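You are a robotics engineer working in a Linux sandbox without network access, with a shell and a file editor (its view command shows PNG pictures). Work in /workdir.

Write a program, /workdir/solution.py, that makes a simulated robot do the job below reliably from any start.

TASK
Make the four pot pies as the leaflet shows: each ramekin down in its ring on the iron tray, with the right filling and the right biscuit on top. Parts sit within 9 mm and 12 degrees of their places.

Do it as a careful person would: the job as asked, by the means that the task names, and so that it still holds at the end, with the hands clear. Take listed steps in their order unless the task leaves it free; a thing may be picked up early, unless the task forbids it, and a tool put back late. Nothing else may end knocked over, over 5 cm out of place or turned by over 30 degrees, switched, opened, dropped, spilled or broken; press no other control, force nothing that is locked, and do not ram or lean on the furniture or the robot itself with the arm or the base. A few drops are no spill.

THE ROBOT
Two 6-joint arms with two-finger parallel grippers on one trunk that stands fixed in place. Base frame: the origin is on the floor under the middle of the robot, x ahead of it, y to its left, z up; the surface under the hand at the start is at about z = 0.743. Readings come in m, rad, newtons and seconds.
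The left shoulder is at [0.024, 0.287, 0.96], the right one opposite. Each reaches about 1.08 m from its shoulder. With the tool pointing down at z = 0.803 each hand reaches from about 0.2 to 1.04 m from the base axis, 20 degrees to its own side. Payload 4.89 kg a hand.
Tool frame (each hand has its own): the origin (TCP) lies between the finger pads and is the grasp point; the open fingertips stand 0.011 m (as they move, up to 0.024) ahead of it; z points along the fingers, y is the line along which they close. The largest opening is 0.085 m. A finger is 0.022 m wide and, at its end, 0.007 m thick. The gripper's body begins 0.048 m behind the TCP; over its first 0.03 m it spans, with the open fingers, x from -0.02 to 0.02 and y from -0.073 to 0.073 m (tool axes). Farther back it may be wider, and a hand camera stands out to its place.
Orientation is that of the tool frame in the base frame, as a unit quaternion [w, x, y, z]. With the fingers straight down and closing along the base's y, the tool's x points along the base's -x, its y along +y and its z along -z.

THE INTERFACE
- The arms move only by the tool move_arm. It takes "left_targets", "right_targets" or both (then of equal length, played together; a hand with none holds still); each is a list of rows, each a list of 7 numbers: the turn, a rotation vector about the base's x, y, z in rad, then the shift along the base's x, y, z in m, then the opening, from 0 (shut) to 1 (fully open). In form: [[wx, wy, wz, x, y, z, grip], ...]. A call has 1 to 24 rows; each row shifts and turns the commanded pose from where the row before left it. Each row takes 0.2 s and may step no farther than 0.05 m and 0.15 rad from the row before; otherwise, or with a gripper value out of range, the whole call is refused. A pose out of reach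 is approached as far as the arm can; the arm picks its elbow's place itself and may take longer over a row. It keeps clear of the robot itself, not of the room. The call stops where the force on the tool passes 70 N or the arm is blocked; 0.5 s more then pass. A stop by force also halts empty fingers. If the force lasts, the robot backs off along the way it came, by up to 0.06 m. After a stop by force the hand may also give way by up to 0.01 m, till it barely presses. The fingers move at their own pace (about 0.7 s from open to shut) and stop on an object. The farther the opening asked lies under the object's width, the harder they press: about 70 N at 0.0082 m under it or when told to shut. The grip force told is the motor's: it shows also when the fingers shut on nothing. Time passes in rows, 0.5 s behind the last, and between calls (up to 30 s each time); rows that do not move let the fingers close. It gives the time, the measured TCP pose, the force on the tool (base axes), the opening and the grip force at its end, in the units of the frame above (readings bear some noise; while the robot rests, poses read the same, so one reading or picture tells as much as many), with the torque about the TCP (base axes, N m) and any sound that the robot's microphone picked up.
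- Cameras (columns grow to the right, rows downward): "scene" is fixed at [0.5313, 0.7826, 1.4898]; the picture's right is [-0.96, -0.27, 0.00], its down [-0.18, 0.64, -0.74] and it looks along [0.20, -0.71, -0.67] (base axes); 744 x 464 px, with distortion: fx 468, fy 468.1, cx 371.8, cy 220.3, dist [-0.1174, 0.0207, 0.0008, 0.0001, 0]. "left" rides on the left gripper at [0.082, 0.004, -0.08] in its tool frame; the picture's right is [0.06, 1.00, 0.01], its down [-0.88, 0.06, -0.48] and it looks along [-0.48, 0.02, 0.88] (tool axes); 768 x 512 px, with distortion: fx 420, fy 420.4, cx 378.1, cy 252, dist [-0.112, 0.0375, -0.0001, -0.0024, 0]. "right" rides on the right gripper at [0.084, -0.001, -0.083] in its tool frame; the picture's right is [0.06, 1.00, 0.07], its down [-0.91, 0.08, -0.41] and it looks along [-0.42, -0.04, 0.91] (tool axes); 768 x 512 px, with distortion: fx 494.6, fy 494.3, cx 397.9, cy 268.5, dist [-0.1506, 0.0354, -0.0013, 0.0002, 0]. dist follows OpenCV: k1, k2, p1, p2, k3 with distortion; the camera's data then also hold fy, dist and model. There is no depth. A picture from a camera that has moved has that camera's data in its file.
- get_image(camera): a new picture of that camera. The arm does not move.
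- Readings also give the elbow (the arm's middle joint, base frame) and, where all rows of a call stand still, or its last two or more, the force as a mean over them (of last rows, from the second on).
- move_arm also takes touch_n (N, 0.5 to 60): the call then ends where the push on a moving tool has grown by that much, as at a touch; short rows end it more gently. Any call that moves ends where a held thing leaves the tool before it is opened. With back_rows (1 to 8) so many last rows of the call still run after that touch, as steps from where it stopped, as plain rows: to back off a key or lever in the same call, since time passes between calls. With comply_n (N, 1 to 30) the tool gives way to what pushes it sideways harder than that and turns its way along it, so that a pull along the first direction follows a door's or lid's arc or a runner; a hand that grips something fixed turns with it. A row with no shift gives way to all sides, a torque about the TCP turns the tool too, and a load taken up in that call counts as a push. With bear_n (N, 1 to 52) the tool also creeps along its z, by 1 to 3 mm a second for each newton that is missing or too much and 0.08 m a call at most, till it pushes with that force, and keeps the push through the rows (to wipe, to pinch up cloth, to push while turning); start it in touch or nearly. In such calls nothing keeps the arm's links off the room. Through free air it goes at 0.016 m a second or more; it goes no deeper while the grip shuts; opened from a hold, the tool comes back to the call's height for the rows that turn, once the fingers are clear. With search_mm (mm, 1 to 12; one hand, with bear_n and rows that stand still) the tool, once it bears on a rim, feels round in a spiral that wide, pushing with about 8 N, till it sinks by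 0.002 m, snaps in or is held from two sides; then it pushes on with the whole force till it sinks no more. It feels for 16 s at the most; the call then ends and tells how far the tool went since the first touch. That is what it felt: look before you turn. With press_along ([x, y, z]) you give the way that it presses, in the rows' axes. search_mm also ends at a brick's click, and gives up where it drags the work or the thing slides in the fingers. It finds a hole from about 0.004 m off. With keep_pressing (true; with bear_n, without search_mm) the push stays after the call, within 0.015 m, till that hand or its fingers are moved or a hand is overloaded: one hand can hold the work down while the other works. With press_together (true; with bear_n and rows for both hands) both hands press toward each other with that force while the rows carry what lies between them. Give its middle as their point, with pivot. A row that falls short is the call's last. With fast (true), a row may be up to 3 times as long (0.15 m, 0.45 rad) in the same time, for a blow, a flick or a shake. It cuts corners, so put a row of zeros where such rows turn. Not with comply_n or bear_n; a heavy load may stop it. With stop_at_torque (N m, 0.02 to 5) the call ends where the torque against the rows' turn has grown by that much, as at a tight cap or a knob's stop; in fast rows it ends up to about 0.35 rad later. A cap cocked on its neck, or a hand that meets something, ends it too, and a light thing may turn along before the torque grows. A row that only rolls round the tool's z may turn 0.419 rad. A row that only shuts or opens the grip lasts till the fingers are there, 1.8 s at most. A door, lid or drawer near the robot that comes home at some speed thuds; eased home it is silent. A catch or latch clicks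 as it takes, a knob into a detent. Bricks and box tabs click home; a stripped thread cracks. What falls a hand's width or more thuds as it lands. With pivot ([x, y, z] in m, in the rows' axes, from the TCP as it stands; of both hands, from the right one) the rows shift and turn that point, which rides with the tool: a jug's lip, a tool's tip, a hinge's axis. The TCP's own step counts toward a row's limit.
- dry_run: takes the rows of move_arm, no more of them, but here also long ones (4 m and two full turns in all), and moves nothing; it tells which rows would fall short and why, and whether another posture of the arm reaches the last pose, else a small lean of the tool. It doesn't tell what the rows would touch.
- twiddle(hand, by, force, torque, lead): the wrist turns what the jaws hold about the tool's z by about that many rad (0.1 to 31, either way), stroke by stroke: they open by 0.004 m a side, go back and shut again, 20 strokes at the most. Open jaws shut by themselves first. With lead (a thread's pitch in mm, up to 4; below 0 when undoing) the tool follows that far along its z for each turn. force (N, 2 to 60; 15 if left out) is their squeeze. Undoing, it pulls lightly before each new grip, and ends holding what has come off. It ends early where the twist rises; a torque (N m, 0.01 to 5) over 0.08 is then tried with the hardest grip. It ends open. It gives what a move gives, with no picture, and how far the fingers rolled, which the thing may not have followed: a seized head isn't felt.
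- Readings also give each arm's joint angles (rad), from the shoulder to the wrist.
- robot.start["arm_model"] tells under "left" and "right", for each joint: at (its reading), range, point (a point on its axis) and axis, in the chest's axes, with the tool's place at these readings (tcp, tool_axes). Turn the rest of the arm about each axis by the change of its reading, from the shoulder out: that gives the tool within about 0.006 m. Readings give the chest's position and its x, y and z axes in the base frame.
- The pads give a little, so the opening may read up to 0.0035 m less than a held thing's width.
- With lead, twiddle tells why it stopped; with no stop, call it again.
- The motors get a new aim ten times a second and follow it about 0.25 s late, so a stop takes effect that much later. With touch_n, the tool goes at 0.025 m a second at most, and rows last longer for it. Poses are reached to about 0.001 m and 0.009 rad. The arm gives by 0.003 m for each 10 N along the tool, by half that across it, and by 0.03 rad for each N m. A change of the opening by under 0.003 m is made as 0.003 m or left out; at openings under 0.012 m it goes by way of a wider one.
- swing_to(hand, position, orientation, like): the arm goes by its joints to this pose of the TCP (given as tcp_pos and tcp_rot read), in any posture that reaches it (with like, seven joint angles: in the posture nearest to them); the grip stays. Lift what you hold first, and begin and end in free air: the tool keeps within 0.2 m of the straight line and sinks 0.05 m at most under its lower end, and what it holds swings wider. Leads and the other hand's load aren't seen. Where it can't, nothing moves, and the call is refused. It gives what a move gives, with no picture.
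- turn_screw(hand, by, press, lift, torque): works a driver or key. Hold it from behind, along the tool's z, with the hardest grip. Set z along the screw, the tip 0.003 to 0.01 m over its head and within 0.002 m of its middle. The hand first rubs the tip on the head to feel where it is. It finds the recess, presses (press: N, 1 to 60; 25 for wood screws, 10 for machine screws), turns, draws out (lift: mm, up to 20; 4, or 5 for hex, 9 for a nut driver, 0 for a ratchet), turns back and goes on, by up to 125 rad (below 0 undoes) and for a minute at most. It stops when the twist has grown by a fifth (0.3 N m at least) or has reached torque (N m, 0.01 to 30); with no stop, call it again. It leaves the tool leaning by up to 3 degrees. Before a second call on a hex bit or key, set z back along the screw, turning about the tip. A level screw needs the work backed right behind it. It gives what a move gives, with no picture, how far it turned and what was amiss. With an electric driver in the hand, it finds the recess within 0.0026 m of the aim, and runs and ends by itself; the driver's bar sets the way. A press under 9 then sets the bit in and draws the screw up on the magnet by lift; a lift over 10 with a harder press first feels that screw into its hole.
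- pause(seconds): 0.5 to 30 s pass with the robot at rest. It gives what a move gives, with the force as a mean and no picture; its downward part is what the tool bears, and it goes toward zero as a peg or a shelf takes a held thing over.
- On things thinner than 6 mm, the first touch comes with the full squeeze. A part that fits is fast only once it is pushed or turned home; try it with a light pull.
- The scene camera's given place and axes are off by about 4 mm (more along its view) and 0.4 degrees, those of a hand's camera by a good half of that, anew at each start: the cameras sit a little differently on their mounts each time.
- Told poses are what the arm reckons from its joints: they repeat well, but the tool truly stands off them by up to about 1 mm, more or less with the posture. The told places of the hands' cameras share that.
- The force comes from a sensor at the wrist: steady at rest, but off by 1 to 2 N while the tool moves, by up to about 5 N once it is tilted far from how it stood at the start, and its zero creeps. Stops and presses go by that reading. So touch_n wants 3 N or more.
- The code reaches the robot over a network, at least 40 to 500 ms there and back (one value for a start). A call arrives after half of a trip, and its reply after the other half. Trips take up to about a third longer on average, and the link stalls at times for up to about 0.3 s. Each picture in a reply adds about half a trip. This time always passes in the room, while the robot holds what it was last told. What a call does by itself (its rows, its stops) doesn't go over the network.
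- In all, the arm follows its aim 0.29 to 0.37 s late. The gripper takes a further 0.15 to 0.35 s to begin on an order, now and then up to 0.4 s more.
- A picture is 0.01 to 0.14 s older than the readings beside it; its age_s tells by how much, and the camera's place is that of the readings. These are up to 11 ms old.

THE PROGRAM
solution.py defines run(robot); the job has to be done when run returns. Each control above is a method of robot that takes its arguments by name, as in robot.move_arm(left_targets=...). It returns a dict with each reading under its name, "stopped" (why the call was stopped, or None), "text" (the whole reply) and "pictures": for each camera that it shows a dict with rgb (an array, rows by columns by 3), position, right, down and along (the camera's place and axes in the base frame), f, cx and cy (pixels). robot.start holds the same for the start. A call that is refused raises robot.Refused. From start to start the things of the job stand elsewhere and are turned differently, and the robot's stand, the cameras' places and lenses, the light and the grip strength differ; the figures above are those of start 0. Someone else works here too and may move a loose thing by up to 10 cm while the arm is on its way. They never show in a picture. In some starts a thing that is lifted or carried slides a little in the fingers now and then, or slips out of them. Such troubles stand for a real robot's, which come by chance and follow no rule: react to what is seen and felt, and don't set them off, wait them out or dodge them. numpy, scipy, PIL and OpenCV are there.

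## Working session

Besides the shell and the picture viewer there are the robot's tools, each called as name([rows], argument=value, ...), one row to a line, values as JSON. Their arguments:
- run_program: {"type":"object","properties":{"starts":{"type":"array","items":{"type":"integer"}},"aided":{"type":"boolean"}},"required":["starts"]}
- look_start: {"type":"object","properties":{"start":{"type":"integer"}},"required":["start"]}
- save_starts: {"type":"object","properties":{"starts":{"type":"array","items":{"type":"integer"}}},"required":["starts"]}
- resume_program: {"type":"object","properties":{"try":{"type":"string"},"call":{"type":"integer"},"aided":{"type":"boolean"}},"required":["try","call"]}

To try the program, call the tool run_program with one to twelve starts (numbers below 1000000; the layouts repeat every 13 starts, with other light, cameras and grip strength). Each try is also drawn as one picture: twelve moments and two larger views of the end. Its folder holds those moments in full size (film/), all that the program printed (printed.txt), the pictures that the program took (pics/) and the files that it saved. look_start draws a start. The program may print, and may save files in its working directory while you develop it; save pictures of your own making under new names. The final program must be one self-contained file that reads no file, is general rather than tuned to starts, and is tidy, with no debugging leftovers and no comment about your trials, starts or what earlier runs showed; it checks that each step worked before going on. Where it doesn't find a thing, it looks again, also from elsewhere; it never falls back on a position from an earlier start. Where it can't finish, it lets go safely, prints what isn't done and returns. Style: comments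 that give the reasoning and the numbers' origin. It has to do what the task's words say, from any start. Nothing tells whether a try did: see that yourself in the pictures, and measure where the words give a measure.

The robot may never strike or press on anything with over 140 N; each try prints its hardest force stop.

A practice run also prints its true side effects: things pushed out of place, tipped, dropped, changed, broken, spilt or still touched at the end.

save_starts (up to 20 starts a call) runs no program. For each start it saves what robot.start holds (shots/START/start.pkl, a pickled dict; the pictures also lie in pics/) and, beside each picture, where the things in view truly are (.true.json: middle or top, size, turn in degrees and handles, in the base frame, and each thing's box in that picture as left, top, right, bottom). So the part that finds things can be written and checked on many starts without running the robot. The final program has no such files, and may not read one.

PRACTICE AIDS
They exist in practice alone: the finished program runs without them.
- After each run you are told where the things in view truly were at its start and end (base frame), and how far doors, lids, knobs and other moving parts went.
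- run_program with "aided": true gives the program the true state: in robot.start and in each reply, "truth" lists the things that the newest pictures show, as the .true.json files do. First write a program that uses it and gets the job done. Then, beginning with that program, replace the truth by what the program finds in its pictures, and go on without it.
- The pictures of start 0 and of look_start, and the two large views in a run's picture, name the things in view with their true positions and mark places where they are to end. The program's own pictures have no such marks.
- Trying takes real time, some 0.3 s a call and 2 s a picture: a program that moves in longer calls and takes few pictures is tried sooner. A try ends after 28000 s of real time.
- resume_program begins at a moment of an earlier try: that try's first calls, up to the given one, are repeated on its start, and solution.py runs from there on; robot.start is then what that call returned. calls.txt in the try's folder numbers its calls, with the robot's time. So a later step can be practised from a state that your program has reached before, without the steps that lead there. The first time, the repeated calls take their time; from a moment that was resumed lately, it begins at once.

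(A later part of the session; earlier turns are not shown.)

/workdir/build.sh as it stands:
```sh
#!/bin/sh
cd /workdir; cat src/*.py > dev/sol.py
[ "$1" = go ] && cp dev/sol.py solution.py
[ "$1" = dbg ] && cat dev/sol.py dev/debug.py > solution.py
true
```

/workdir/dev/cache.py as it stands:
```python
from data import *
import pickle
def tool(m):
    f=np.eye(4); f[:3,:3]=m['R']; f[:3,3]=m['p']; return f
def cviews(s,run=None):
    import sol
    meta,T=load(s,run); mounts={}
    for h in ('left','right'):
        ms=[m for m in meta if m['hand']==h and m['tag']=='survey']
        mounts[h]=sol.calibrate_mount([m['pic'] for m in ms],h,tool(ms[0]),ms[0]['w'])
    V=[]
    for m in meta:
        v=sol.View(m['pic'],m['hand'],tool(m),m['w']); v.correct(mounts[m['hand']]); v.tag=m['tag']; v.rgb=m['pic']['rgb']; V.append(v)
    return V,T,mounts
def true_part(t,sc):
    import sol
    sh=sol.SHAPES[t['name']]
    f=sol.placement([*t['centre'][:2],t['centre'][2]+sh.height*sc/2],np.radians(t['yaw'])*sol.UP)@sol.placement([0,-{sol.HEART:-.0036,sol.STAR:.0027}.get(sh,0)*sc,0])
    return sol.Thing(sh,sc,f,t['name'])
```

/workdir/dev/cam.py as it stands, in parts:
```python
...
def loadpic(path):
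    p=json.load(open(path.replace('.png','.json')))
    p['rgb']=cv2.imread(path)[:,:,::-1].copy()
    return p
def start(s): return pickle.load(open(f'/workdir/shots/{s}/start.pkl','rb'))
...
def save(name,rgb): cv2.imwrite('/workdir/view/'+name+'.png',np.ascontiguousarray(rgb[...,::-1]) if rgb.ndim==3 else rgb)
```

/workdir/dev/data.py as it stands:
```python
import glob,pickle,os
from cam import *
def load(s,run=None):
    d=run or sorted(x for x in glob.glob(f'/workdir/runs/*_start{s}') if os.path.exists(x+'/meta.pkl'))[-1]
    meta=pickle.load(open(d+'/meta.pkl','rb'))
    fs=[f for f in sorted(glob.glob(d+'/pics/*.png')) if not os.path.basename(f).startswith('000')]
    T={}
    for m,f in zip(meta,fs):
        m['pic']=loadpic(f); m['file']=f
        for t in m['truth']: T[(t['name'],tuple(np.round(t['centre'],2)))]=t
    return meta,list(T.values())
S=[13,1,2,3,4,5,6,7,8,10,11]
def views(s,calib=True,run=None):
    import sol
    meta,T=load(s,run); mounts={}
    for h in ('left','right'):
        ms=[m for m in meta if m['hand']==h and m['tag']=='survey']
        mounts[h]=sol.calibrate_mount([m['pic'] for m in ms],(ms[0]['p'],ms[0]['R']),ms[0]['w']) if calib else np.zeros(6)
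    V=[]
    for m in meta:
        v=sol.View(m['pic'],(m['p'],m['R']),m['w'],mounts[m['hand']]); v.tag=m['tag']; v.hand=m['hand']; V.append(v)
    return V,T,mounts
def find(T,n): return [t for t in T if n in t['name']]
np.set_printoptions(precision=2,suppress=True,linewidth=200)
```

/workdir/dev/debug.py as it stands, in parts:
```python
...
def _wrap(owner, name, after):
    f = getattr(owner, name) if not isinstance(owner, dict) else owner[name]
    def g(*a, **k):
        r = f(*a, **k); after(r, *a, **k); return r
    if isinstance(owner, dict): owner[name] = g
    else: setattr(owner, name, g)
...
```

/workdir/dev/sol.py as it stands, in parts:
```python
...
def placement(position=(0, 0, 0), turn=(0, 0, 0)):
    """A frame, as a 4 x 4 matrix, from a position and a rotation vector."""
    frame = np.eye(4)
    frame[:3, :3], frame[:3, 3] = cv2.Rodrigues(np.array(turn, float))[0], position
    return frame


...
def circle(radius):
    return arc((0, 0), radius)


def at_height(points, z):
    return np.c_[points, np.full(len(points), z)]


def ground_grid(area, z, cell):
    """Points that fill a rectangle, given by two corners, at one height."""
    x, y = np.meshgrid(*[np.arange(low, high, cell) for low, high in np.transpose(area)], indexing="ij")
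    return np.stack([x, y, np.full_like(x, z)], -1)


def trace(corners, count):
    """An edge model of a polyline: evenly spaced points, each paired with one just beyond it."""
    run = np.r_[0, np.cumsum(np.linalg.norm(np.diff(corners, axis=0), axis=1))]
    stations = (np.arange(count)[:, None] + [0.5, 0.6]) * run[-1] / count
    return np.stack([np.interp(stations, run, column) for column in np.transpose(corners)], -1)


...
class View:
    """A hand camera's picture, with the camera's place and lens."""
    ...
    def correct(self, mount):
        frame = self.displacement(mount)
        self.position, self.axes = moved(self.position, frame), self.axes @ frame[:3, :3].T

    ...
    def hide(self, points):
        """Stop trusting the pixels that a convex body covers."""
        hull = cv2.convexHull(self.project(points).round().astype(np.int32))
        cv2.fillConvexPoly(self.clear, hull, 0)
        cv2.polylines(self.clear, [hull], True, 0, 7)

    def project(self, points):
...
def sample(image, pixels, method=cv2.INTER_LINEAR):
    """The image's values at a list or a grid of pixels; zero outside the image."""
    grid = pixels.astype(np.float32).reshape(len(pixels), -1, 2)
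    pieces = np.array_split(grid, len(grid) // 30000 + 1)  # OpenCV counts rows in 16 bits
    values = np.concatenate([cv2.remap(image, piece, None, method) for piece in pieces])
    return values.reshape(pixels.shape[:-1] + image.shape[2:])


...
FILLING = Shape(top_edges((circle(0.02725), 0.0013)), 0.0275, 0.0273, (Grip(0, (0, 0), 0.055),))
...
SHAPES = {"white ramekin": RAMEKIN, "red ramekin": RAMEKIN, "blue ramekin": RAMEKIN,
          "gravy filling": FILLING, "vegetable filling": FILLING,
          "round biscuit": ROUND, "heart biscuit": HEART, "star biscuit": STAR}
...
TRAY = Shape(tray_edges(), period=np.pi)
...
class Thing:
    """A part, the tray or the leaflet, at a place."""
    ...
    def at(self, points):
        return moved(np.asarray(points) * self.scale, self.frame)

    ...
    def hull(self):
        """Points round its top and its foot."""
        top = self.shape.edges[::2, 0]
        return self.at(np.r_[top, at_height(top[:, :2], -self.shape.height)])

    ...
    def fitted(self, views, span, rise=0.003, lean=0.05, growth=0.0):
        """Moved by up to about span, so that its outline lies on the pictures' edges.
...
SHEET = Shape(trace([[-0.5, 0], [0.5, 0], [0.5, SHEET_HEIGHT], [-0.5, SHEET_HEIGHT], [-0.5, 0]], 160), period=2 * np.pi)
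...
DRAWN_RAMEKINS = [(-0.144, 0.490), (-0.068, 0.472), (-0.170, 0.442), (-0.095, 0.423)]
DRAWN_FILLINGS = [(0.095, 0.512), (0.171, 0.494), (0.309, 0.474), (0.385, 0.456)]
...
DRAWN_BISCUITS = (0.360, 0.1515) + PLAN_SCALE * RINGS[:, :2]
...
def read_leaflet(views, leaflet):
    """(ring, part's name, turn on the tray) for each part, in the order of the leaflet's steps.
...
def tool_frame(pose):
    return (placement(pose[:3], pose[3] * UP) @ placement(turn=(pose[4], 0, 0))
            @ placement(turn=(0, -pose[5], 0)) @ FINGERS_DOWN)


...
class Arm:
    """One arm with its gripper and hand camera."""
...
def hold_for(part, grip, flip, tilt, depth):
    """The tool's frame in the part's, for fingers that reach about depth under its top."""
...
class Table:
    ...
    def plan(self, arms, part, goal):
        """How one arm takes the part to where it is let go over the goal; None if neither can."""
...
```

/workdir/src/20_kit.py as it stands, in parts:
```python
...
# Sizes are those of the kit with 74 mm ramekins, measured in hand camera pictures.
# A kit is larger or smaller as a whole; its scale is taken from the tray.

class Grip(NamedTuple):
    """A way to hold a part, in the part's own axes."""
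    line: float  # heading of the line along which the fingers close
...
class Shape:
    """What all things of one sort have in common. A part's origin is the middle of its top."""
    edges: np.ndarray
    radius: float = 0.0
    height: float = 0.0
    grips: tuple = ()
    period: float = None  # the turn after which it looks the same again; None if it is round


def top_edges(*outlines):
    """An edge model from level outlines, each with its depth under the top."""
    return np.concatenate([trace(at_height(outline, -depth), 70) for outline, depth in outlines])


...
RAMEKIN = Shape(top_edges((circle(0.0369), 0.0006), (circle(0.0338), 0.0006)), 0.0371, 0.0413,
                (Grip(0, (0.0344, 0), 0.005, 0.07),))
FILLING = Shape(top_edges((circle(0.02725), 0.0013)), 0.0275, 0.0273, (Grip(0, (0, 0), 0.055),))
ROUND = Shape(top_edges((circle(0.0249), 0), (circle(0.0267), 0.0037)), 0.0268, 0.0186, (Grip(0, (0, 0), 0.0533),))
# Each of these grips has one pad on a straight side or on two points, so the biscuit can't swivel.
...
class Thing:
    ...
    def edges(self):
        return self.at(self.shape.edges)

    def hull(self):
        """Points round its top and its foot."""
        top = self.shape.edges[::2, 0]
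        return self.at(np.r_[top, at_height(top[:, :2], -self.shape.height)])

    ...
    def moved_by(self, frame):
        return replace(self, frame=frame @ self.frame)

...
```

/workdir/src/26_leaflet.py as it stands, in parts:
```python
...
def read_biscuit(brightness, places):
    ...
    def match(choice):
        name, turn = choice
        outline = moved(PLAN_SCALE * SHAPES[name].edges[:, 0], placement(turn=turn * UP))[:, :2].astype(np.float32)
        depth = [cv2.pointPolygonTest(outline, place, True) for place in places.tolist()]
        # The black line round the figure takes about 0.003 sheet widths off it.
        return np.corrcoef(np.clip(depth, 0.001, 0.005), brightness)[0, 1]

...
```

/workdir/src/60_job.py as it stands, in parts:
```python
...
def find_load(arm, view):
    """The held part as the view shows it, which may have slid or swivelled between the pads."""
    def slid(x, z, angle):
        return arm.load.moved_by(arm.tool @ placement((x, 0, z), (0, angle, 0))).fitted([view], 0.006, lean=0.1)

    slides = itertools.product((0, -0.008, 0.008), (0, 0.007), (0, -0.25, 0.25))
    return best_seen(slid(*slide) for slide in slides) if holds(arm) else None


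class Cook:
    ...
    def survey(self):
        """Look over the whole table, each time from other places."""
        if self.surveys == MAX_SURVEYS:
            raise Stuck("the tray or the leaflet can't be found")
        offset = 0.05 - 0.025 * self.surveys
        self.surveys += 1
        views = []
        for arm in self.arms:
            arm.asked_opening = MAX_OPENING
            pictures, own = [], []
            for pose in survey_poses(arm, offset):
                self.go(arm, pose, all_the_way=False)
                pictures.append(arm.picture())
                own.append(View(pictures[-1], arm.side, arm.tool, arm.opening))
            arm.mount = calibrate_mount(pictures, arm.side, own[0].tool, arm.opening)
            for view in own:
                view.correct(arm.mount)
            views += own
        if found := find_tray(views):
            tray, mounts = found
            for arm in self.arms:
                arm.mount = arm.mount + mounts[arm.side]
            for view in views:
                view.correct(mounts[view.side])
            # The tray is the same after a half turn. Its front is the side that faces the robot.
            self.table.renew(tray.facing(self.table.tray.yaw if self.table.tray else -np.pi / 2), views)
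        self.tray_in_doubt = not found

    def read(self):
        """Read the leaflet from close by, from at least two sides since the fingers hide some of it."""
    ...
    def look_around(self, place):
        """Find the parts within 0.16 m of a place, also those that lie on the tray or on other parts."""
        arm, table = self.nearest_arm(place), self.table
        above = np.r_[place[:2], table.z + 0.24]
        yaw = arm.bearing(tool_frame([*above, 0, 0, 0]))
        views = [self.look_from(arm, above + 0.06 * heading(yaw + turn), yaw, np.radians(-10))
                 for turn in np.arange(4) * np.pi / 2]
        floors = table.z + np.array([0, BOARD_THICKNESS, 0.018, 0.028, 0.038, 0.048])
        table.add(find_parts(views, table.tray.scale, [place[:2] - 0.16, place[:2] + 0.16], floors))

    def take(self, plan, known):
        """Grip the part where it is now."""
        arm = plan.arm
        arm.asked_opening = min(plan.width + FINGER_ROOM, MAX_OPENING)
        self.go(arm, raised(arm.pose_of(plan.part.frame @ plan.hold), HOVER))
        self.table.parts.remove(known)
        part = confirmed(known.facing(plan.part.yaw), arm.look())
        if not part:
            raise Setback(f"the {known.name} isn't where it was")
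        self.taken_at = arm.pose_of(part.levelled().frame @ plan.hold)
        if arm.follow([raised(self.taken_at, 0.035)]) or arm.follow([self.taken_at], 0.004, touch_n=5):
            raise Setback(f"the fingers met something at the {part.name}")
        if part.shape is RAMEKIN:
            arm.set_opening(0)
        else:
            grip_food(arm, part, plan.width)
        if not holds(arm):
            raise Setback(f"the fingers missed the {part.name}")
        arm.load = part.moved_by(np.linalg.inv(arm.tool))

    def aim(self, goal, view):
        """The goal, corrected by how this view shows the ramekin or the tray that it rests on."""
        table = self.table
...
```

```bash
cd /workdir; head -60 runs/008_start21/printed.txt | cut -c1-260
```

```text
survey (array([813.2,  12.4, 732.3]), np.float64(-164.9), np.float64(0.983)) 12 [array([ 0.5, -1.5, -3.2]), array([-2.3, -0.9,  2.3])]
recipe 30 [('wr', 0), ('wr', 0), ('rr', 0), ('br', 0), ('vf', 0), ('vf', 0), ('gf', 0), ('gf', 0), ('hb', 180), ('hb', 90), ('hb', 0), ('sb', 0)]
survey (array([813.2,  12.3, 732.7]), np.float64(-164.9), np.float64(0.983)) 12 [array([ 0.6, -1.3, -3.2]), array([-2.6, -1.3,  1.9])]
survey (array([813.2,  12.2, 732.1]), np.float64(-164.9), np.float64(0.983)) 12 [array([ 0.7, -1.5, -3.3]), array([-2.7, -1.1,  2.5])]
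survey (array([813.3,  12.3, 732.4]), np.float64(-164.9), np.float64(0.983)) 12 [array([ 0.8, -1.3, -3.1]), array([-2.6, -0.6,  2. ])]
t 484 call 250 plan white ramekin [680.7 254.1 772.5] ('right', np.float64(0.03), array([165.,  -4.,   0.]), array([165.1]))
   confirmed white ramekin pic 115 [-0.5 -0.5  0.1] yaw -0.0 sl 0.5 sup 0.87 
   load pic 116 [-0.3 -0.7 -0.7] yaw -0.9 sl 0.2 sup 0.96 F 92.1 w 5.7
   aim [-0.8  0.2  0. ] yaw -0.0 sl 0.0 sup 0.00
   follow [ 0.4  0.5 10.7] [ 0. -0. -0.] [ 0.2 -0.6 -1. ] stopped in row 11 (right hand): the force on the tool change
   confirmed white ramekin pic 117 [ 0.6 -0.7  0.3] yaw 0.0 sl 0.2 sup 0.97 
t 531 call 262 plan white ramekin [827.7 361.8 772.2] ('left', np.float64(0.03), array([ 0., -4.,  0.]), array([0.1]))
   confirmed white ramekin pic 118 [0.2 0.8 1.1] yaw 0.0 sl 0.6 sup 0.98 
   load pic 119 [ 1.1  0.9 -0.2] yaw -0.9 sl 0.6 sup 1.00 F 92.0 w 5.7
   aim [0.9 1.3 0. ] yaw 0.0 sl 0.0 sup 0.00
   follow [-0.  -1.3 12.2] [ 0.1 -0.1  0.1] [ 0.  -1.6  0.7] stopped in row 11 (left hand): the force on the tool changed
   confirmed white ramekin pic 120 [-1.2 -0.6  0.5] yaw 0.0 sl 0.4 sup 0.96 
t 568 call 277 plan red ramekin [670.5 387.8 772.6] ('left', np.float64(0.02), array([ 0., -4.,  0.]), array([0.1]))
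   confirmed red ramekin pic 121 [0.6 0.2 0.8] yaw 0.0 sl 0.1 sup 0.95 
   load pic 122 [-0.8  1.8  0.7] yaw 0.0 sl 1.1 sup 1.00 F 93.0 w 5.7
   aim [1.9 0.6 0. ] yaw -0.0 sl 0.0 sup 0.00
   follow [ 0.2  0.8 13.4] [-0.1  0.   0. ] [-0.2  0.6  0.4] stopped in row 10 (left hand): the force on the tool changed
   confirmed red ramekin pic 123 [-0.3 -0.1  0.5] yaw 0.0 sl 0.2 sup 0.94 
t 595 call 290 plan blue ramekin [833.1 216.6 772.1] ('left', np.float64(0.01), array([-0., -4.,  0.]), array([0.1]))
   confirmed blue ramekin pic 124 [0.2 0.1 1.5] yaw -0.0 sl 0.2 sup 1.00 
   load pic 125 [-0.9  2.   2.3] yaw 1.3 sl 2.0 sup 0.96 F 91.9 w 5.1
   aim [0.6 0.1 0. ] yaw 0.0 sl 0.0 sup 0.00
   follow [-0.   0.1 21.3] [ 0.1 -0.   0. ] [ 0.1  0.9 -0.7] stopped in row 6 (left hand): the force on the tool changed 
   confirmed blue ramekin pic 126 [-1.4 -0.4  0.2] yaw 0.0 sl 0.5 sup 0.91 
t 616 call 302 plan vegetable filling [ 795.5 -173.9  766.3] ('right', np.float64(0.21), array([45.,  0., 10.]), array([60.1]))
   confirmed vegetable filling pic 127 [-1.1  0.6  2.6] yaw -0.0 sl 1.0 sup 0.99 
   grip under 4.5 read 3.6 F 2.6
   load pic 128 [ 4.8  9.2 -7.9] yaw -0.0 sl 2.9 sup 0.98 F 2.1 w 50.5
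   aim [-0.5  0.4  0. ] yaw 0.0 sl 0.0 sup 0.00
   confirmed vegetable filling pic 129 None ('[ 1.8 -0.5 -0.4] yaw -0.0 sl 1.2 sup 0.61', None)
Looking again, because the vegetable filling isn't where it was put.
around 133 [869.  -31.6] 11 [('round biscuit', array([ 874.2, -172.5,  757.9]), 1)]
t 661 call 326 plan vegetable filling [ 681.3 -209.8  766.8] ('right', np.float64(0.19), array([60.,  0., 10.]), array([60.1]))
   confirmed vegetable filling pic 134 [0.  1.1 0.1] yaw -0.0 sl 1.3 sup 1.00 
   grip under 5.7 read 6.0 F 4.4
   load pic 135 [ 3.6  7.3 -7.2] yaw -0.0 sl 6.6 sup 1.00 F 3.8 w 48.1
   aim [-0.3 -1.2  0. ] yaw 0.0 sl 0.0 sup 0.00
   follow [-0.1  0.1 11.4] [-0.2 -0.1  0. ] [ 0.  -0.9 -0.3] stopped in row 4 (right hand): the force on the tool changed
   confirmed vegetable filling pic 136 None ('[1.4 0.5 0.3] yaw -0.0 sl 2.7 sup 0.61', None)
Looking again, because the vegetable filling isn't where it was put.
around 140 [869.8 -33.6] 12 [('round biscuit', array([ 874.2, -172.5,  757.9]), 1), ('vegetable filling', array([ 839.8, -115.2,  759.3]), 4), ('heart biscuit', array([1004.5,   50.4,  766.2]), 5)]
t 709 call 350 plan vegetable filling [ 839.8 -115.2  759.3] ('right', np.float64(0.21), array([105.,   0.,  10.]), array([60.1]))
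   confirmed vegetable filling pic 141 [-0.3  0.2 -0.6] yaw -0.0 sl 1.4 sup 0.97 
   grip under 4.5 read 4.1 F 2.8
   load pic 142 [ 3.3  9.4 -7. ] yaw 0.0 sl 2.4 sup 0.98 F 2.1 w 50.0
   aim [-0.5 -1.2  0. ] yaw 0.0 sl 0.0 sup 0.00
   follow [-0.1 -0.4  0.8] [0.2 0.  0. ] [-0.7 -0.8  0.9] stopped in row 5 (right hand): the held thing left the tool;
   confirmed vegetable filling pic 143 None ('[ 0.6 -0.9  1.5] yaw -0.0 sl 4.4 sup 0.53', None)
Looking again, because the vegetable filling isn't where it was put.
around 147 [869.3 -33.8] 12 [('round biscuit', array([ 874.2, -172.5,  757.9]), 1), ('heart biscuit', array([1004.5,   50.4,  766.2]), 5), ('vegetable filling', array([ 841.5, -116.5,  759.2]), 3)]
t 752 call 371 plan vegetable filling [ 841.5 -116.5  759.2] ('right', np.float64(0.21), array([105.,   0.,  10.]), array([60.1]))
   confirmed vegetable filling pic 148 [-0.2 -0.6  1.2] yaw -0.0 sl 1.7 sup 0.97 
   grip under 4.5 read 3.6 F 3.7
   load pic 149 [ 2.3  6.5 -6.4] yaw 0.0 sl 2.9 sup 0.98 F 3.0 w 50.0
   aim [-0.2 -1.2  0. ] yaw 0.0 sl 0.0 sup 0.00
```

View /workdir/runs/008_start21/film.png

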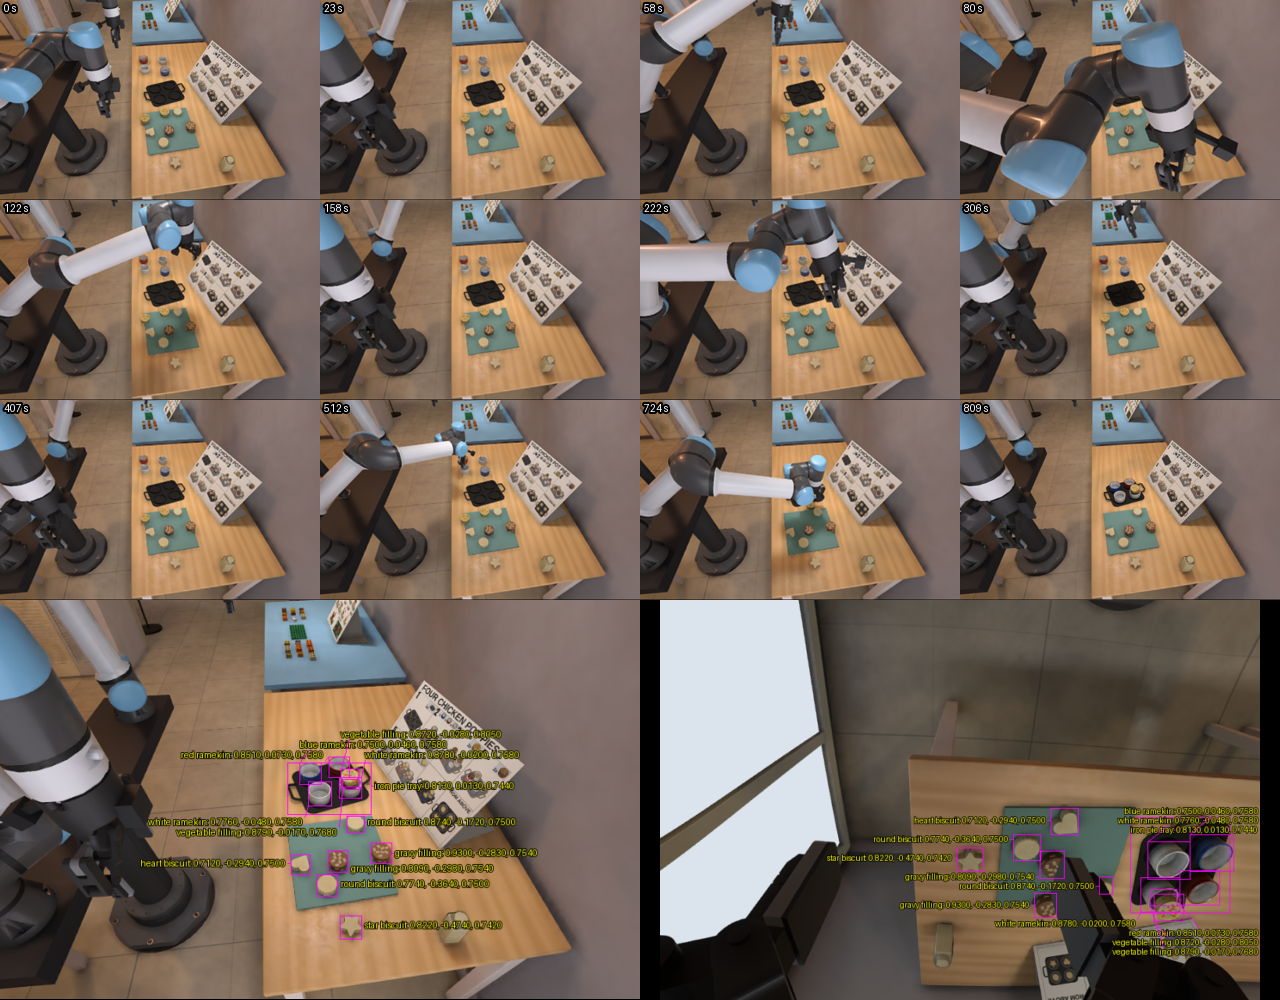

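```bash
cd /workdir && ls runs/008_start21/pics | head -8; cat dev/mont.py; cat > dev/pm.py <<'EOF'
import sys,glob,cv2,numpy as np,os
d=glob.glob('/workdir/runs/'+sys.argv[1]+'*')[0]
fs=[f for f in sorted(glob.glob(d+'/pics/*.png')) if not os.path.basename(f).startswith('000')]
ims=[cv2.putText(cv2.imread(fs[int(n)-1]),n,(10,30),0,1,(0,255,255),2) for n in sys.argv[2:]]
c=2 if len(ims)<=4 else 3
while len(ims)%c: ims.append(ims[0]*0)
m=np.vstack([np.hstack(ims[i:i+c]) for i in range(0,len(ims),c)])
cv2.imwrite('/workdir/view/a.png',cv2.resize(m,None,fx=1400/m.shape[1],fy=1400/m.shape[1],interpolation=cv2.INTER_AREA))
EOF
python dev/pm.py 008_start21 29 30 119 127 128 129; head -12 runs/008_start21/calls.txt
```

```text
000_left.json
000_left.png
000_right.json
000_right.png
000_scene.json
000_scene.png
004_left.json
004_left.png
import pickle, cv2, numpy as np, sys, json
def mont(ims, cols):
    h=max(i.shape[0] for i in ims); w=max(i.shape[1] for i in ims)
    rows=(len(ims)+cols-1)//cols
    M=np.zeros((rows*h,cols*w,3),np.uint8)
    for k,i in enumerate(ims):
        M[(k//cols)*h:(k//cols)*h+i.shape[0],(k%cols)*w:(k%cols)*w+i.shape[1]]=i
    return M
if __name__=='__main__':
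    for cam in ['scene','left','right']:
        for part,rg in enumerate([range(0,6),range(6,12),range(12,18)]):
            ims=[]
            for s in rg:
                d=pickle.load(open(f'shots/{s}/start.pkl','rb'))
                im=d['pictures'][cam]['rgb'][:,:,::-1].copy()
                cv2.putText(im,str(s),(5,25),0,1,(0,255,255),2)
                ims.append(im)
            cv2.imwrite(f'view/m_{cam}_{part}.png',mont(ims,2))
1 3.4 s move_arm
2 6.1 s move_arm
3 6.3 s get_image
4 8.7 s move_arm
5 8.9 s get_image
6 11.3 s move_arm
7 11.5 s get_image
8 14.3 s move_arm
9 14.5 s get_image
10 17.1 s move_arm
11 17.2 s get_image
12 19.7 s move_arm
```

View /workdir/view/a.png

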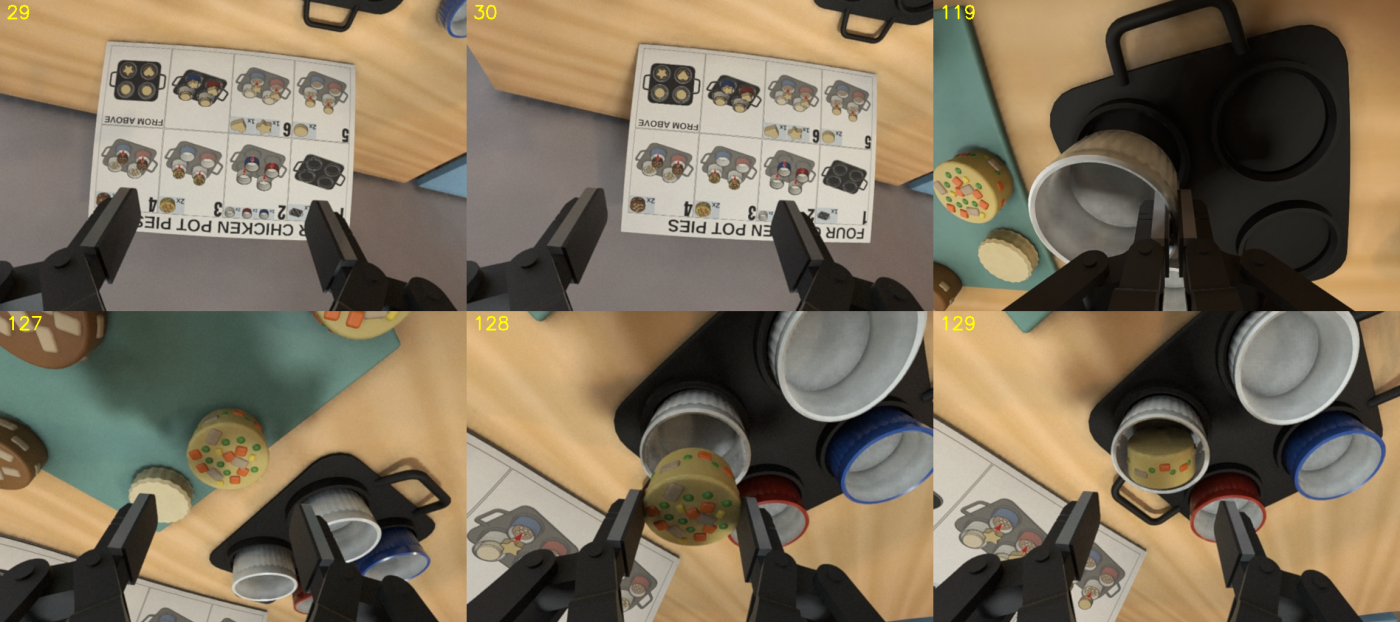

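```bash
cd /workdir && cat runs/008_start21/pics/004_left.json | head -50 | tr -d '\n '; echo; cat > dev/rv.py <<'EOF'
"""views of a run's pictures; the tool frame is rebuilt from the camera's place"""
from cam import *
import glob,os,sol,re
from sol import *
np.set_printoptions(precision=2,suppress=True,linewidth=200)
def camframe(p):
    f=np.eye(4); f[:3,:3]=np.array([p['right'],p['down'],p['along']]).T; f[:3,3]=p['position']; return f
def rview(run,n,opening=.085,mount=None):
    d=glob.glob('/workdir/runs/'+run+'*')[0]
    fs=[f for f in sorted(glob.glob(d+'/pics/*.png')) if not os.path.basename(f).startswith('000')]
    f=fs[n-1]; p=loadpic(f)
    m=pickle.load(open(d+'/looks.pkl','rb'))[n]
    v=View(p,m['side'],m['tool'],m['opening']); v.correct(m['mount'] if mount is None else mount); v.rgb=p['rgb']; v.m=m
    return v
def thing(t): return Thing(SHAPES.get(t[0]) or (TRAY if t[1]>.8 else SHEET),t[1],t[2],t[0])
def draw(v,pts,col,im=None,k=2):
    im=cv2.resize(v.rgb,None,fx=k,fy=k,interpolation=cv2.INTER_CUBIC) if im is None else im
    for p in (v.project(pts)+.5)*k-.5: cv2.circle(im,tuple(np.round(p).astype(int)),1,col,-1)
    return im
EOF
python - <<'EOF'
import cv2,glob,os,numpy as np
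d='/workdir/runs/008_start21'
fs=[f for f in sorted(glob.glob(d+'/pics/*.png')) if not os.path.basename(f).startswith('000')]
ims=[cv2.resize(cv2.imread(fs[n-1])[130:420,230:520],None,fx=2.4,fy=2.4,interpolation=cv2.INTER_CUBIC) for n in (128,135)]
cv2.imwrite('/workdir/view/a.png',np.clip(np.hstack(ims)*1.5,0,255))
EOF
```

```text
{"position":[0.6166,0.0655,1.2693],"right":[0.0087,1.0,0.003],"down":[0.9788,-0.0091,0.2046],"along":[0.2046,0.0011,-0.9788],"f":437.1,"cx":393.8,"cy":247.3,"fy":437.9,"dist":[-0.1533,0.048,-0.0005,0.002,0],"model":"radial","age_s":0.02}[ WARN:0@0.075] global loadsave.cpp:1063 imwrite_ Unsupported depth image for selected encoder is fallbacked to CV_8U.
```

View /workdir/view/a.png

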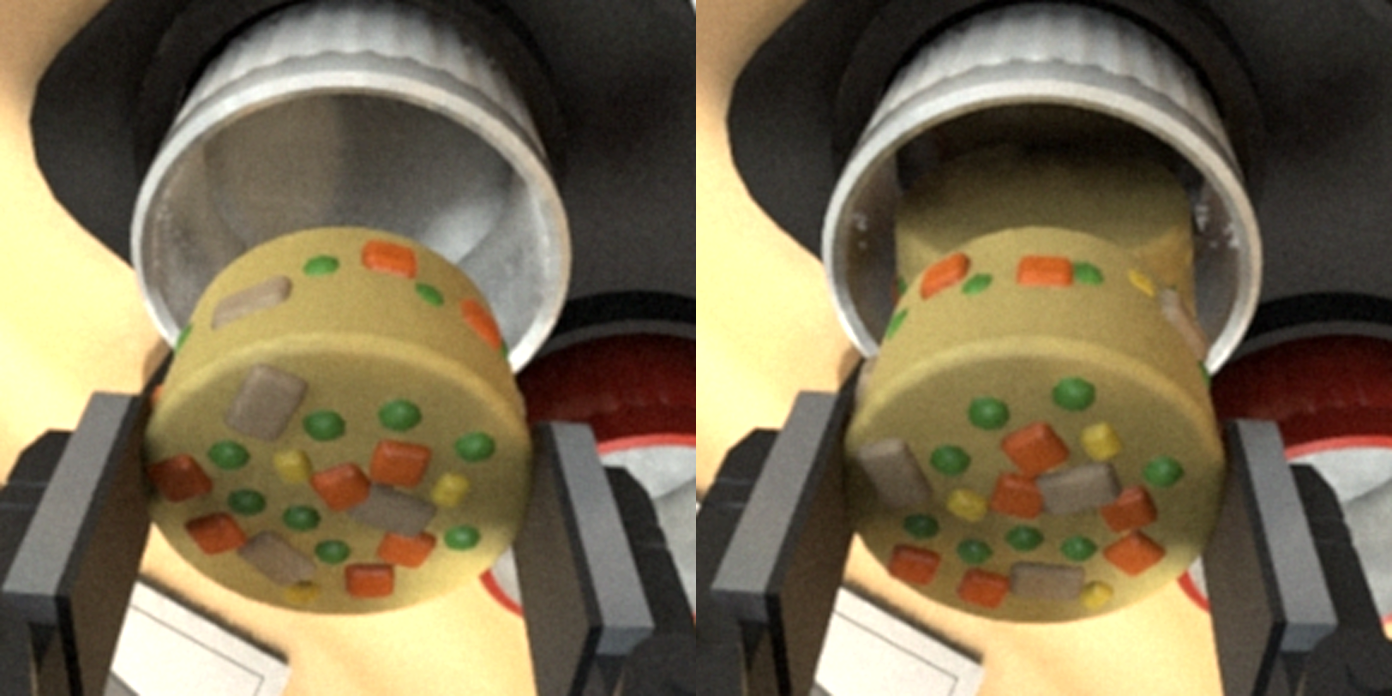

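```bash
cd /workdir && cat > dev/t_a.py <<'EOF'
from rv import *
d='/workdir/runs/008_start21'
fs=[f for f in sorted(glob.glob(d+'/pics/*.png')) if not os.path.basename(f).startswith('000')]
rel={'left':np.linalg.inv(camframe(loadpic(fs[0])))@tool_frame([.72,.05,1.17,0,0,np.radians(-12)]),'right':np.linalg.inv(camframe(loadpic(fs[14])))@tool_frame([.72,-.05,1.17,0,0,np.radians(-12)])}
mo={'left':np.r_[.8,-1.3,-3.1,0,0,0]/1000,'right':np.r_[-2.6,-.6,2,0,0,0]/1000}
def V(n,w):
    p=loadpic(fs[n-1]); side=fs[n-1].split('_')[-1][:-4]
    v=View(p,side,camframe(p)@rel[side],w); v.correct(mo[side]); v.rgb=p['rgb']; return v
tr,P,L,tt=pickle.load(open('/tmp/scene21.pkl','rb'))
vs=[V(29,.085),V(30,.085)]
for k in (1,2):
    L2=L.fitted(vs[:k],.005,lean=.02,growth=.02); print(L2.support,L2.scale,(L2.position-L.position)*1000); L=L2
print(read_leaflet(vs,L))
g=ground_grid([[-.5,0],[.5,.715]],0,.001)[...,:2]
im=sample(vs[1].rgb,vs[1].project(L.at(g))).transpose(1,0,2)[::-1].copy()
for c in list(DRAWN_BISCUITS)+DRAWN_FILLINGS+DRAWN_RAMEKINS: cv2.circle(im,(int(500+c[0]*1000),int(715-c[1]*1000)),21,(255,0,255),1)
v=V(128,.0505)
f=Thing(FILLING,.983,np.eye(4)); h=hold_for(f,FILLING.grips[0],0,np.radians(10),.01); f.frame=v.tool@np.linalg.inv(h)
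i2=draw(v,f.hull(),(255,0,255))
f.frame=v.tool@np.diag([1,.0505/.054,1,1])@np.linalg.inv(h)
draw(v,f.hull(),(0,255,255),i2)
save('a',np.hstack([im,i2[200:915,450:1050]]))
EOF
cd dev; python t_a.py
```

```text
0.88125 0.4388254922450646 [-0.27  1.52  0.15]
0.925 0.4374089047646826 [-0.48 -0.19  1.29]
[(0, 'white ramekin', 0.0), (1, 'white ramekin', 0.0), (2, 'red ramekin', 0.0), (3, 'blue ramekin', 0.0), (0, 'vegetable filling', 0.0), (1, 'vegetable filling', 0.0), (2, 'gravy filling', 0.0), (3, 'gravy filling', 0.0), (0, 'heart biscuit', np.float64(3.141592653589793)), (1, 'heart biscuit', np.float64(1.5707963267948966)), (2, 'heart biscuit', np.float64(0.0)), (3, 'star biscuit', np.float64(0.0))]
```

View /workdir/view/a.png

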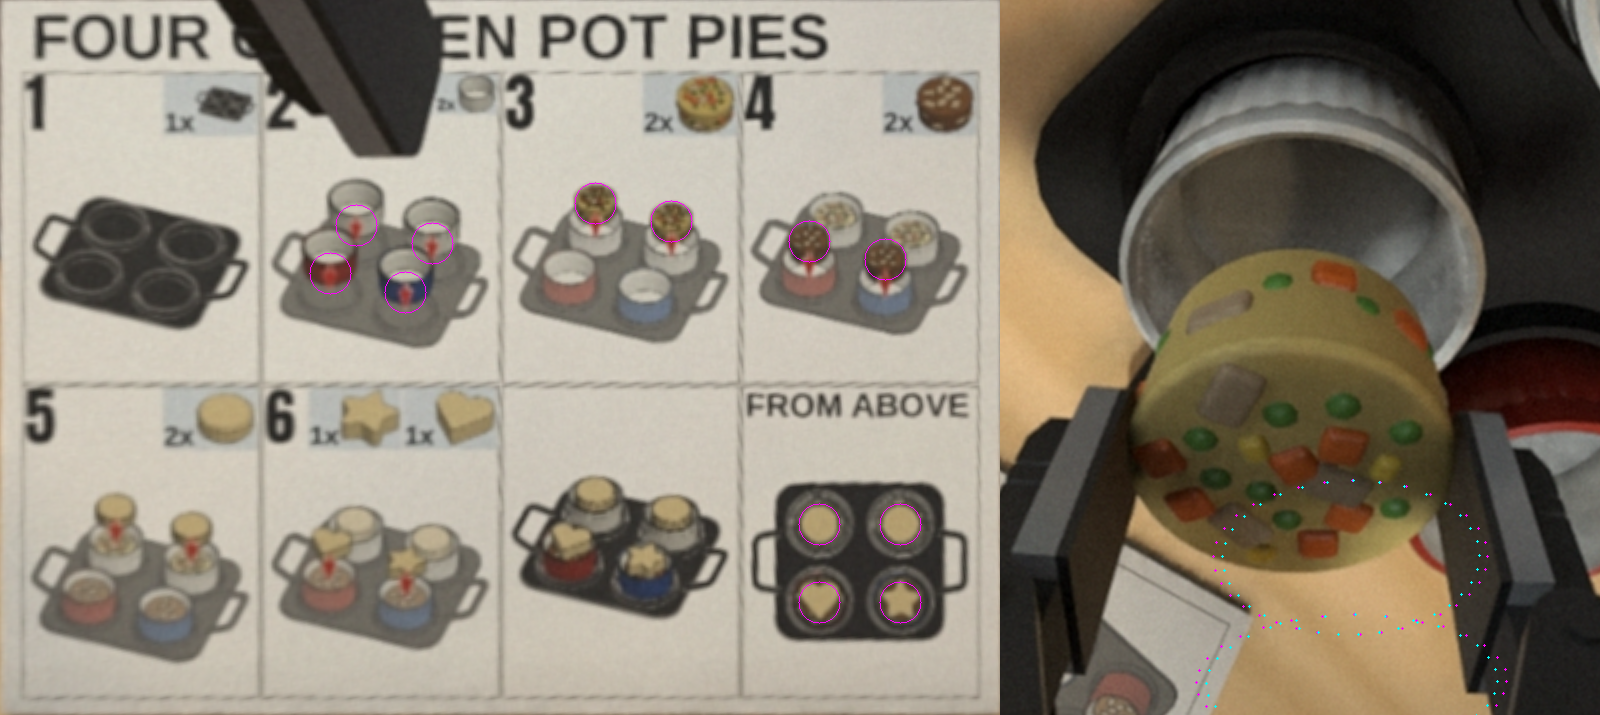

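```bash
cd /workdir/dev && cat > t_b.py <<'EOF'
from rv import *
for s in sorted(map(int,os.listdir('/workdir/shots'))):
    st=start(s); o=[]
    for h in ('left','right'):
        w,x,y,z=st[h+'_tcp_rot']; T=placement(st[h+'_tcp_pos'],Rotation.from_quat([x,y,z,w]).as_rotvec())
        c=np.linalg.inv(T)@camframe(st['pictures'][h]); o+=[c[:3,3]*1000,c[:3,2]]
    print(s,*o)
meta=pickle.load(open('/workdir/runs/007_start21/meta.pkl','rb'))
from cache import *
m,T=load(21,'/workdir/runs/007_start21')
for i in (0,14): print(m[i]['p'],(np.linalg.inv(tool(m[i]))@camframe(m[i]['pic']))[:3,3]*1000)
d='/workdir/runs/008_start21'
fs=[f for f in sorted(glob.glob(d+'/pics/*.png')) if not os.path.basename(f).startswith('000')]
for f in fs[:30]: print(os.path.basename(f),loadpic(f)['position'],end='; ')
EOF
python t_b.py; grep -n "near = \[\[" ../src/60_job.py
```

```text
0 [ 81.59   3.26 -80.6 ] [-0.48  0.02  0.88] [ 83.83  -1.2  -83.17] [-0.42 -0.03  0.91]
1 [ 76.33  -2.   -85.15] [-0.48 -0.03  0.87] [ 80.5  -2.8 -80.8] [-0.38  0.05  0.92]
2 [ 83.    4.2 -85.3] [-0.48 -0.04  0.87] [ 77.7   -2.14 -82.4 ] [-0.5  -0.06  0.87]
3 [ 79.6  -5.8 -84. ] [-0.49  0.    0.87] [ 74.53  -2.7  -83.15] [-0.5   0.02  0.87]
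4 [ 76.   2. -81.] [-0.49  0.04  0.87] [ 72.71   3.19 -80.81] [-0.49 -0.04  0.87]
5 [ 81.71  -5.11 -85.89] [-0.48  0.07  0.87] [ 74.2  -2.8 -82.3] [-0.48  0.    0.88]
6 [ 75.36   4.75 -82.55] [-0.38 -0.03  0.93] [ 82.4  -5.6 -81.7] [-0.36 -0.02  0.93]
7 [ 73.1  -1.5 -79.9] [-0.47  0.02  0.88] [ 80.14  -2.54 -81.47] [-0.47  0.06  0.88]
8 [ 79.8   1.9 -83.9] [-0.38 -0.03  0.92] [ 79.61   3.94 -82.  ] [-0.49  0.02  0.87]
9 [ 81.3  -4.9 -81.9] [-0.38  0.02  0.93] [ 75.7   1.7 -83.8] [-0.38  0.03  0.92]
10 [ 80.2   3.  -80.8] [-0.47 -0.06  0.88] [ 75.71   5.75 -86.3 ] [-0.44 -0.06  0.9 ]
11 [ 76.8  -5.6 -85.9] [-0.38  0.    0.92] [ 76.2  -6.1 -86.4] [-0.41 -0.03  0.91]
12 [ 77.89  -3.96 -81.9 ] [-0.49  0.05  0.87] [ 82.2    2.67 -84.89] [-0.37 -0.02  0.93]
13 [ 84.07  -0.23 -85.73] [-0.43  0.06  0.9 ] [ 82.1  -0.8 -81.4] [-0.47  0.01  0.88]
14 [ 77.9   -0.24 -86.6 ] [-0.36  0.01  0.93] [ 81.13  -4.   -83.96] [-0.45 -0.04  0.89]
15 [ 81.71  -3.44 -85.4 ] [-0.43  0.04  0.9 ] [ 76.41  -4.55 -82.9 ] [-0.49 -0.06  0.87]
16 [ 75.1  -2.5 -81.2] [-0.49  0.    0.87] [ 75.1  -5.2 -84.4] [-0.49 -0.01  0.87]
17 [ 73.8   2.2 -81.5] [-0.38 -0.05  0.93] [ 78.3   1.5 -80.2] [-0.4  -0.06  0.92]
18 [ 74.6  -4.  -80.9] [-0.5  -0.05  0.87] [ 83.1  -0.4 -86.8] [-0.44  0.06  0.9 ]
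19 [ 79.2  -3.8 -82.5] [-0.47 -0.01  0.88] [ 75.6  -4.7 -86.4] [-0.47 -0.01  0.88]
[0.67 0.05 1.17] [ 79.26   1.12 -84.84]
[ 0.67 -0.05  1.17] [ 80.24  -0.13 -79.83]
004_left.png [0.6166, 0.0655, 1.2693]; 006_left.png [0.6558, 0.1521, 1.2705]; 009_left.png [0.6598, 0.2502, 1.2698]; 011_left.png [0.6606, 0.3513, 1.2694]; 014_left.png [0.6605, 0.4516, 1.2706]; 016_left.png [0.66, 0.5517, 1.2696]; 019_left.png [0.6591, 0.6508, 1.2697]; 022_left.png [0.9086, 0.6712, 1.2703]; 024_left.png [0.9107, 0.569, 1.2709]; 027_left.png [0.9127, 0.4646, 1.2703]; 029_left.png [0.9148, 0.3611, 1.2701]; 032_left.png [0.9153, 0.2556, 1.2703]; 034_left.png [0.9153, 0.1529, 1.2709]; 037_left.png [0.9139, 0.049, 1.2707]; 043_right.png [0.6157, -0.0634, 1.2649]; 045_right.png [0.6542, -0.1511, 1.2653]; 048_right.png [0.6581, -0.25, 1.2648]; 050_right.png [0.6571, -0.3504, 1.2646]; 053_right.png [0.6573, -0.4497, 1.2644]; 055_right.png [0.658, -0.55, 1.2643]; 058_right.png [0.6568, -0.6498, 1.2642]; 061_right.png [0.9103, -0.6743, 1.2668]; 063_right.png [0.9121, -0.5721, 1.2659]; 066_right.png [0.916, -0.4675, 1.2662]; 068_right.png [0.9167, -0.3625, 1.2663]; 071_right.png [0.9179, -0.2588, 1.2657]; 073_right.png [0.919, -0.1537, 1.2667]; 076_right.png [0.9166, -0.0504, 1.2661]; 080_right.png [0.8247, -0.1284, 1.1058]; 082_right.png [0.8554, -0.2335, 1.1048]; 16:    near = [[0.72, y, 1.17, 0, 0, np.radians(-12)] for y in row]
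```

```bash
cd /workdir/dev && sed -i 's/fs\[0\])))@tool_frame(\[.72,.05/fs[3])))@tool_frame([.72,.35/; s/fs\[14\])))@tool_frame(\[.72,-.05/fs[17])))@tool_frame([.72,-.35/; s/^save.*/save("a",cv2.resize(i2[380:840,540:960],None,fx=2,fy=2))/' t_a.py && python t_a.py >/dev/null
```

```text
(no output)
```

View /workdir/view/a.png

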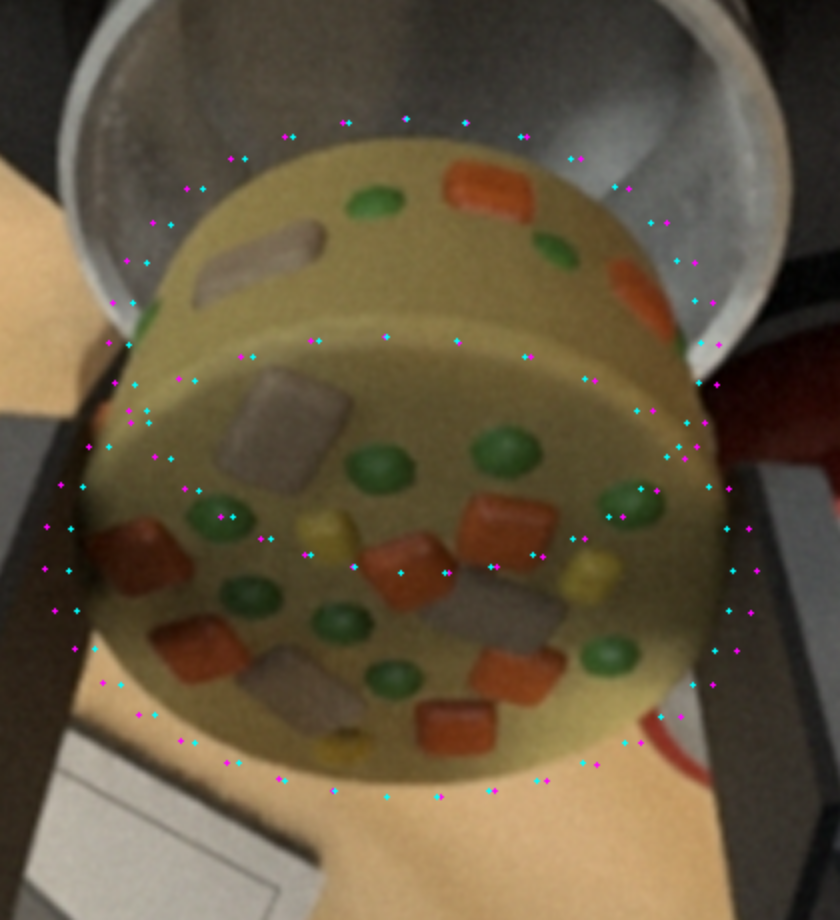

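```bash
cd /workdir && python - <<'EOF'
def sub(p,*pairs):
    s=open('/workdir/src/'+p).read()
    for a,b in zip(pairs[::2],pairs[1::2]):
        assert a in s,(p,a); s=s.replace(a,b)
    open('/workdir/src/'+p,'w').write(s)
sub('20_kit.py','''if it is round

''','''if it is round

    @property
    def outline(self):
        return self.edges[:OUTLINE_POINTS, 0, :2]

''','''"""An edge model from level outlines, each with its depth under the top."""
    return np.concatenate([trace(at_height(outline, -depth), 70)''','''"""An edge model from level outlines, the widest first, each with its depth under the top."""
    return np.concatenate([trace(at_height(outline, -depth), OUTLINE_POINTS)''',
'top_edges((circle(0.0249), 0), (circle(0.0267), 0.0037))','top_edges((circle(0.0267), 0.0037), (circle(0.0249), 0))',
'''        top = self.shape.edges[::2, 0]
        return self.at(np.r_[top, at_height(top[:, :2], -self.shape.height)])''','''        return self.at(np.concatenate([at_height(self.shape.outline[::2], z) for z in (0, -self.shape.height)]))''',
'''taken from the tray.
''','''taken from the tray.
OUTLINE_POINTS = 70

''')
sub('26_leaflet.py','SHAPES[name].edges[:, 0]','SHAPES[name].outline')
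sub('60_job.py','''        return arm.load.moved_by(arm.tool @ placement((x, 0, z), (0, angle, 0))).fitted([view], 0.006, lean=0.1)
''','''        return arm.load.moved_by(arm.tool @ placement((x, 0, z), (0, angle, 0))).fitted([view], 0.006, lean=0.1, rise=0.0005 if soft else 0.003, growth=0.03 * soft)
''','''    slides = itertools.product((0, -0.008, 0.008), (0, 0.007), (0, -0.25, 0.25))
''','''    soft = arm.load.shape is not RAMEKIN
    slides = [(0, 0, 0)] if soft else itertools.product((0, -0.008, 0.008), (0, 0.007), (0, -0.25, 0.25))
''','''        arm.load = part.moved_by(np.linalg.inv(arm.tool))
''','''        arm.load = part.moved_by(np.linalg.inv(arm.tool))
        if part.shape is not RAMEKIN:
            arm.load = arm.load.moved_by(np.diag([1, arm.opening / plan.width, 1, 1]))
''','''        floors = table.z + np''','''        for view in views:
            view.hide(table.leaflet.edges()[:, 0])
        floors = table.z + np''')
EOF
cat > dev/sub.py <<'EOF'
def sub(p,*pairs):
    s=open('/workdir/src/'+p).read()
    for a,b in zip(pairs[::2],pairs[1::2]):
        assert s.count(a)==1,(p,a,s.count(a)); s=s.replace(a,b)
    open('/workdir/src/'+p,'w').write(s)
def between(p,a,b,new):
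    s=open('/workdir/src/'+p).read()
    i=s.index(a); j=s.index(b,i) if b else len(s)
    open('/workdir/src/'+p,'w').write(s[:i]+new+s[j:])
EOF
cat >> dev/debug.py <<'EOF'
import pickle as _pk
_L = {}
def _t(t): return t and (t.name, t.scale, t.frame)
def _picture(arm):
    d = arm.robot.get_image(camera=arm.side); _S['pics'] += 1; _S['calls'] += 1
    T = _S['cook'].table
    _L[_S['pics']] = dict(side=arm.side, tool=arm.tool, opening=arm.opening, asked=arm.asked_opening, squeeze=arm.squeeze, mount=arm.mount, truth=d.get('truth'), load=_t(arm.load), tray=_t(T.tray), leaflet=_t(T.leaflet), parts=[_t(p) for p in T.parts], recipe=T.recipe, call=_S['calls'] - 2)
    return d['pictures'][arm.side]
Arm.picture = _picture
_wrap(Cook, '__init__', lambda r, c, robot: _S.update(cook=c))
_wrap(_G, 'confirmed', lambda r, part, view: _L[_S['pics']].update(expect=_t(part), seen=_t(r)))
_wrap(_G, 'find_load', lambda r, arm, view: _L[_S['pics']].update(held=_t(r)))
_wrap(Cook, 'aim', lambda r, c, goal, view: _L[_S['pics']].update(goal=_t(goal), aim=_t(r)))
_run = run
def run(robot):
    try: _run(robot)
    finally:
        _L['tall'] = _S['cook'].table.tall
        _pk.dump(_L, open('looks.pkl', 'wb'))
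        print('cpu', _time.process_time()); print('.' * 2500)
EOF
./build.sh dbg; python -c "import solution"
```

```text
(no output)
```

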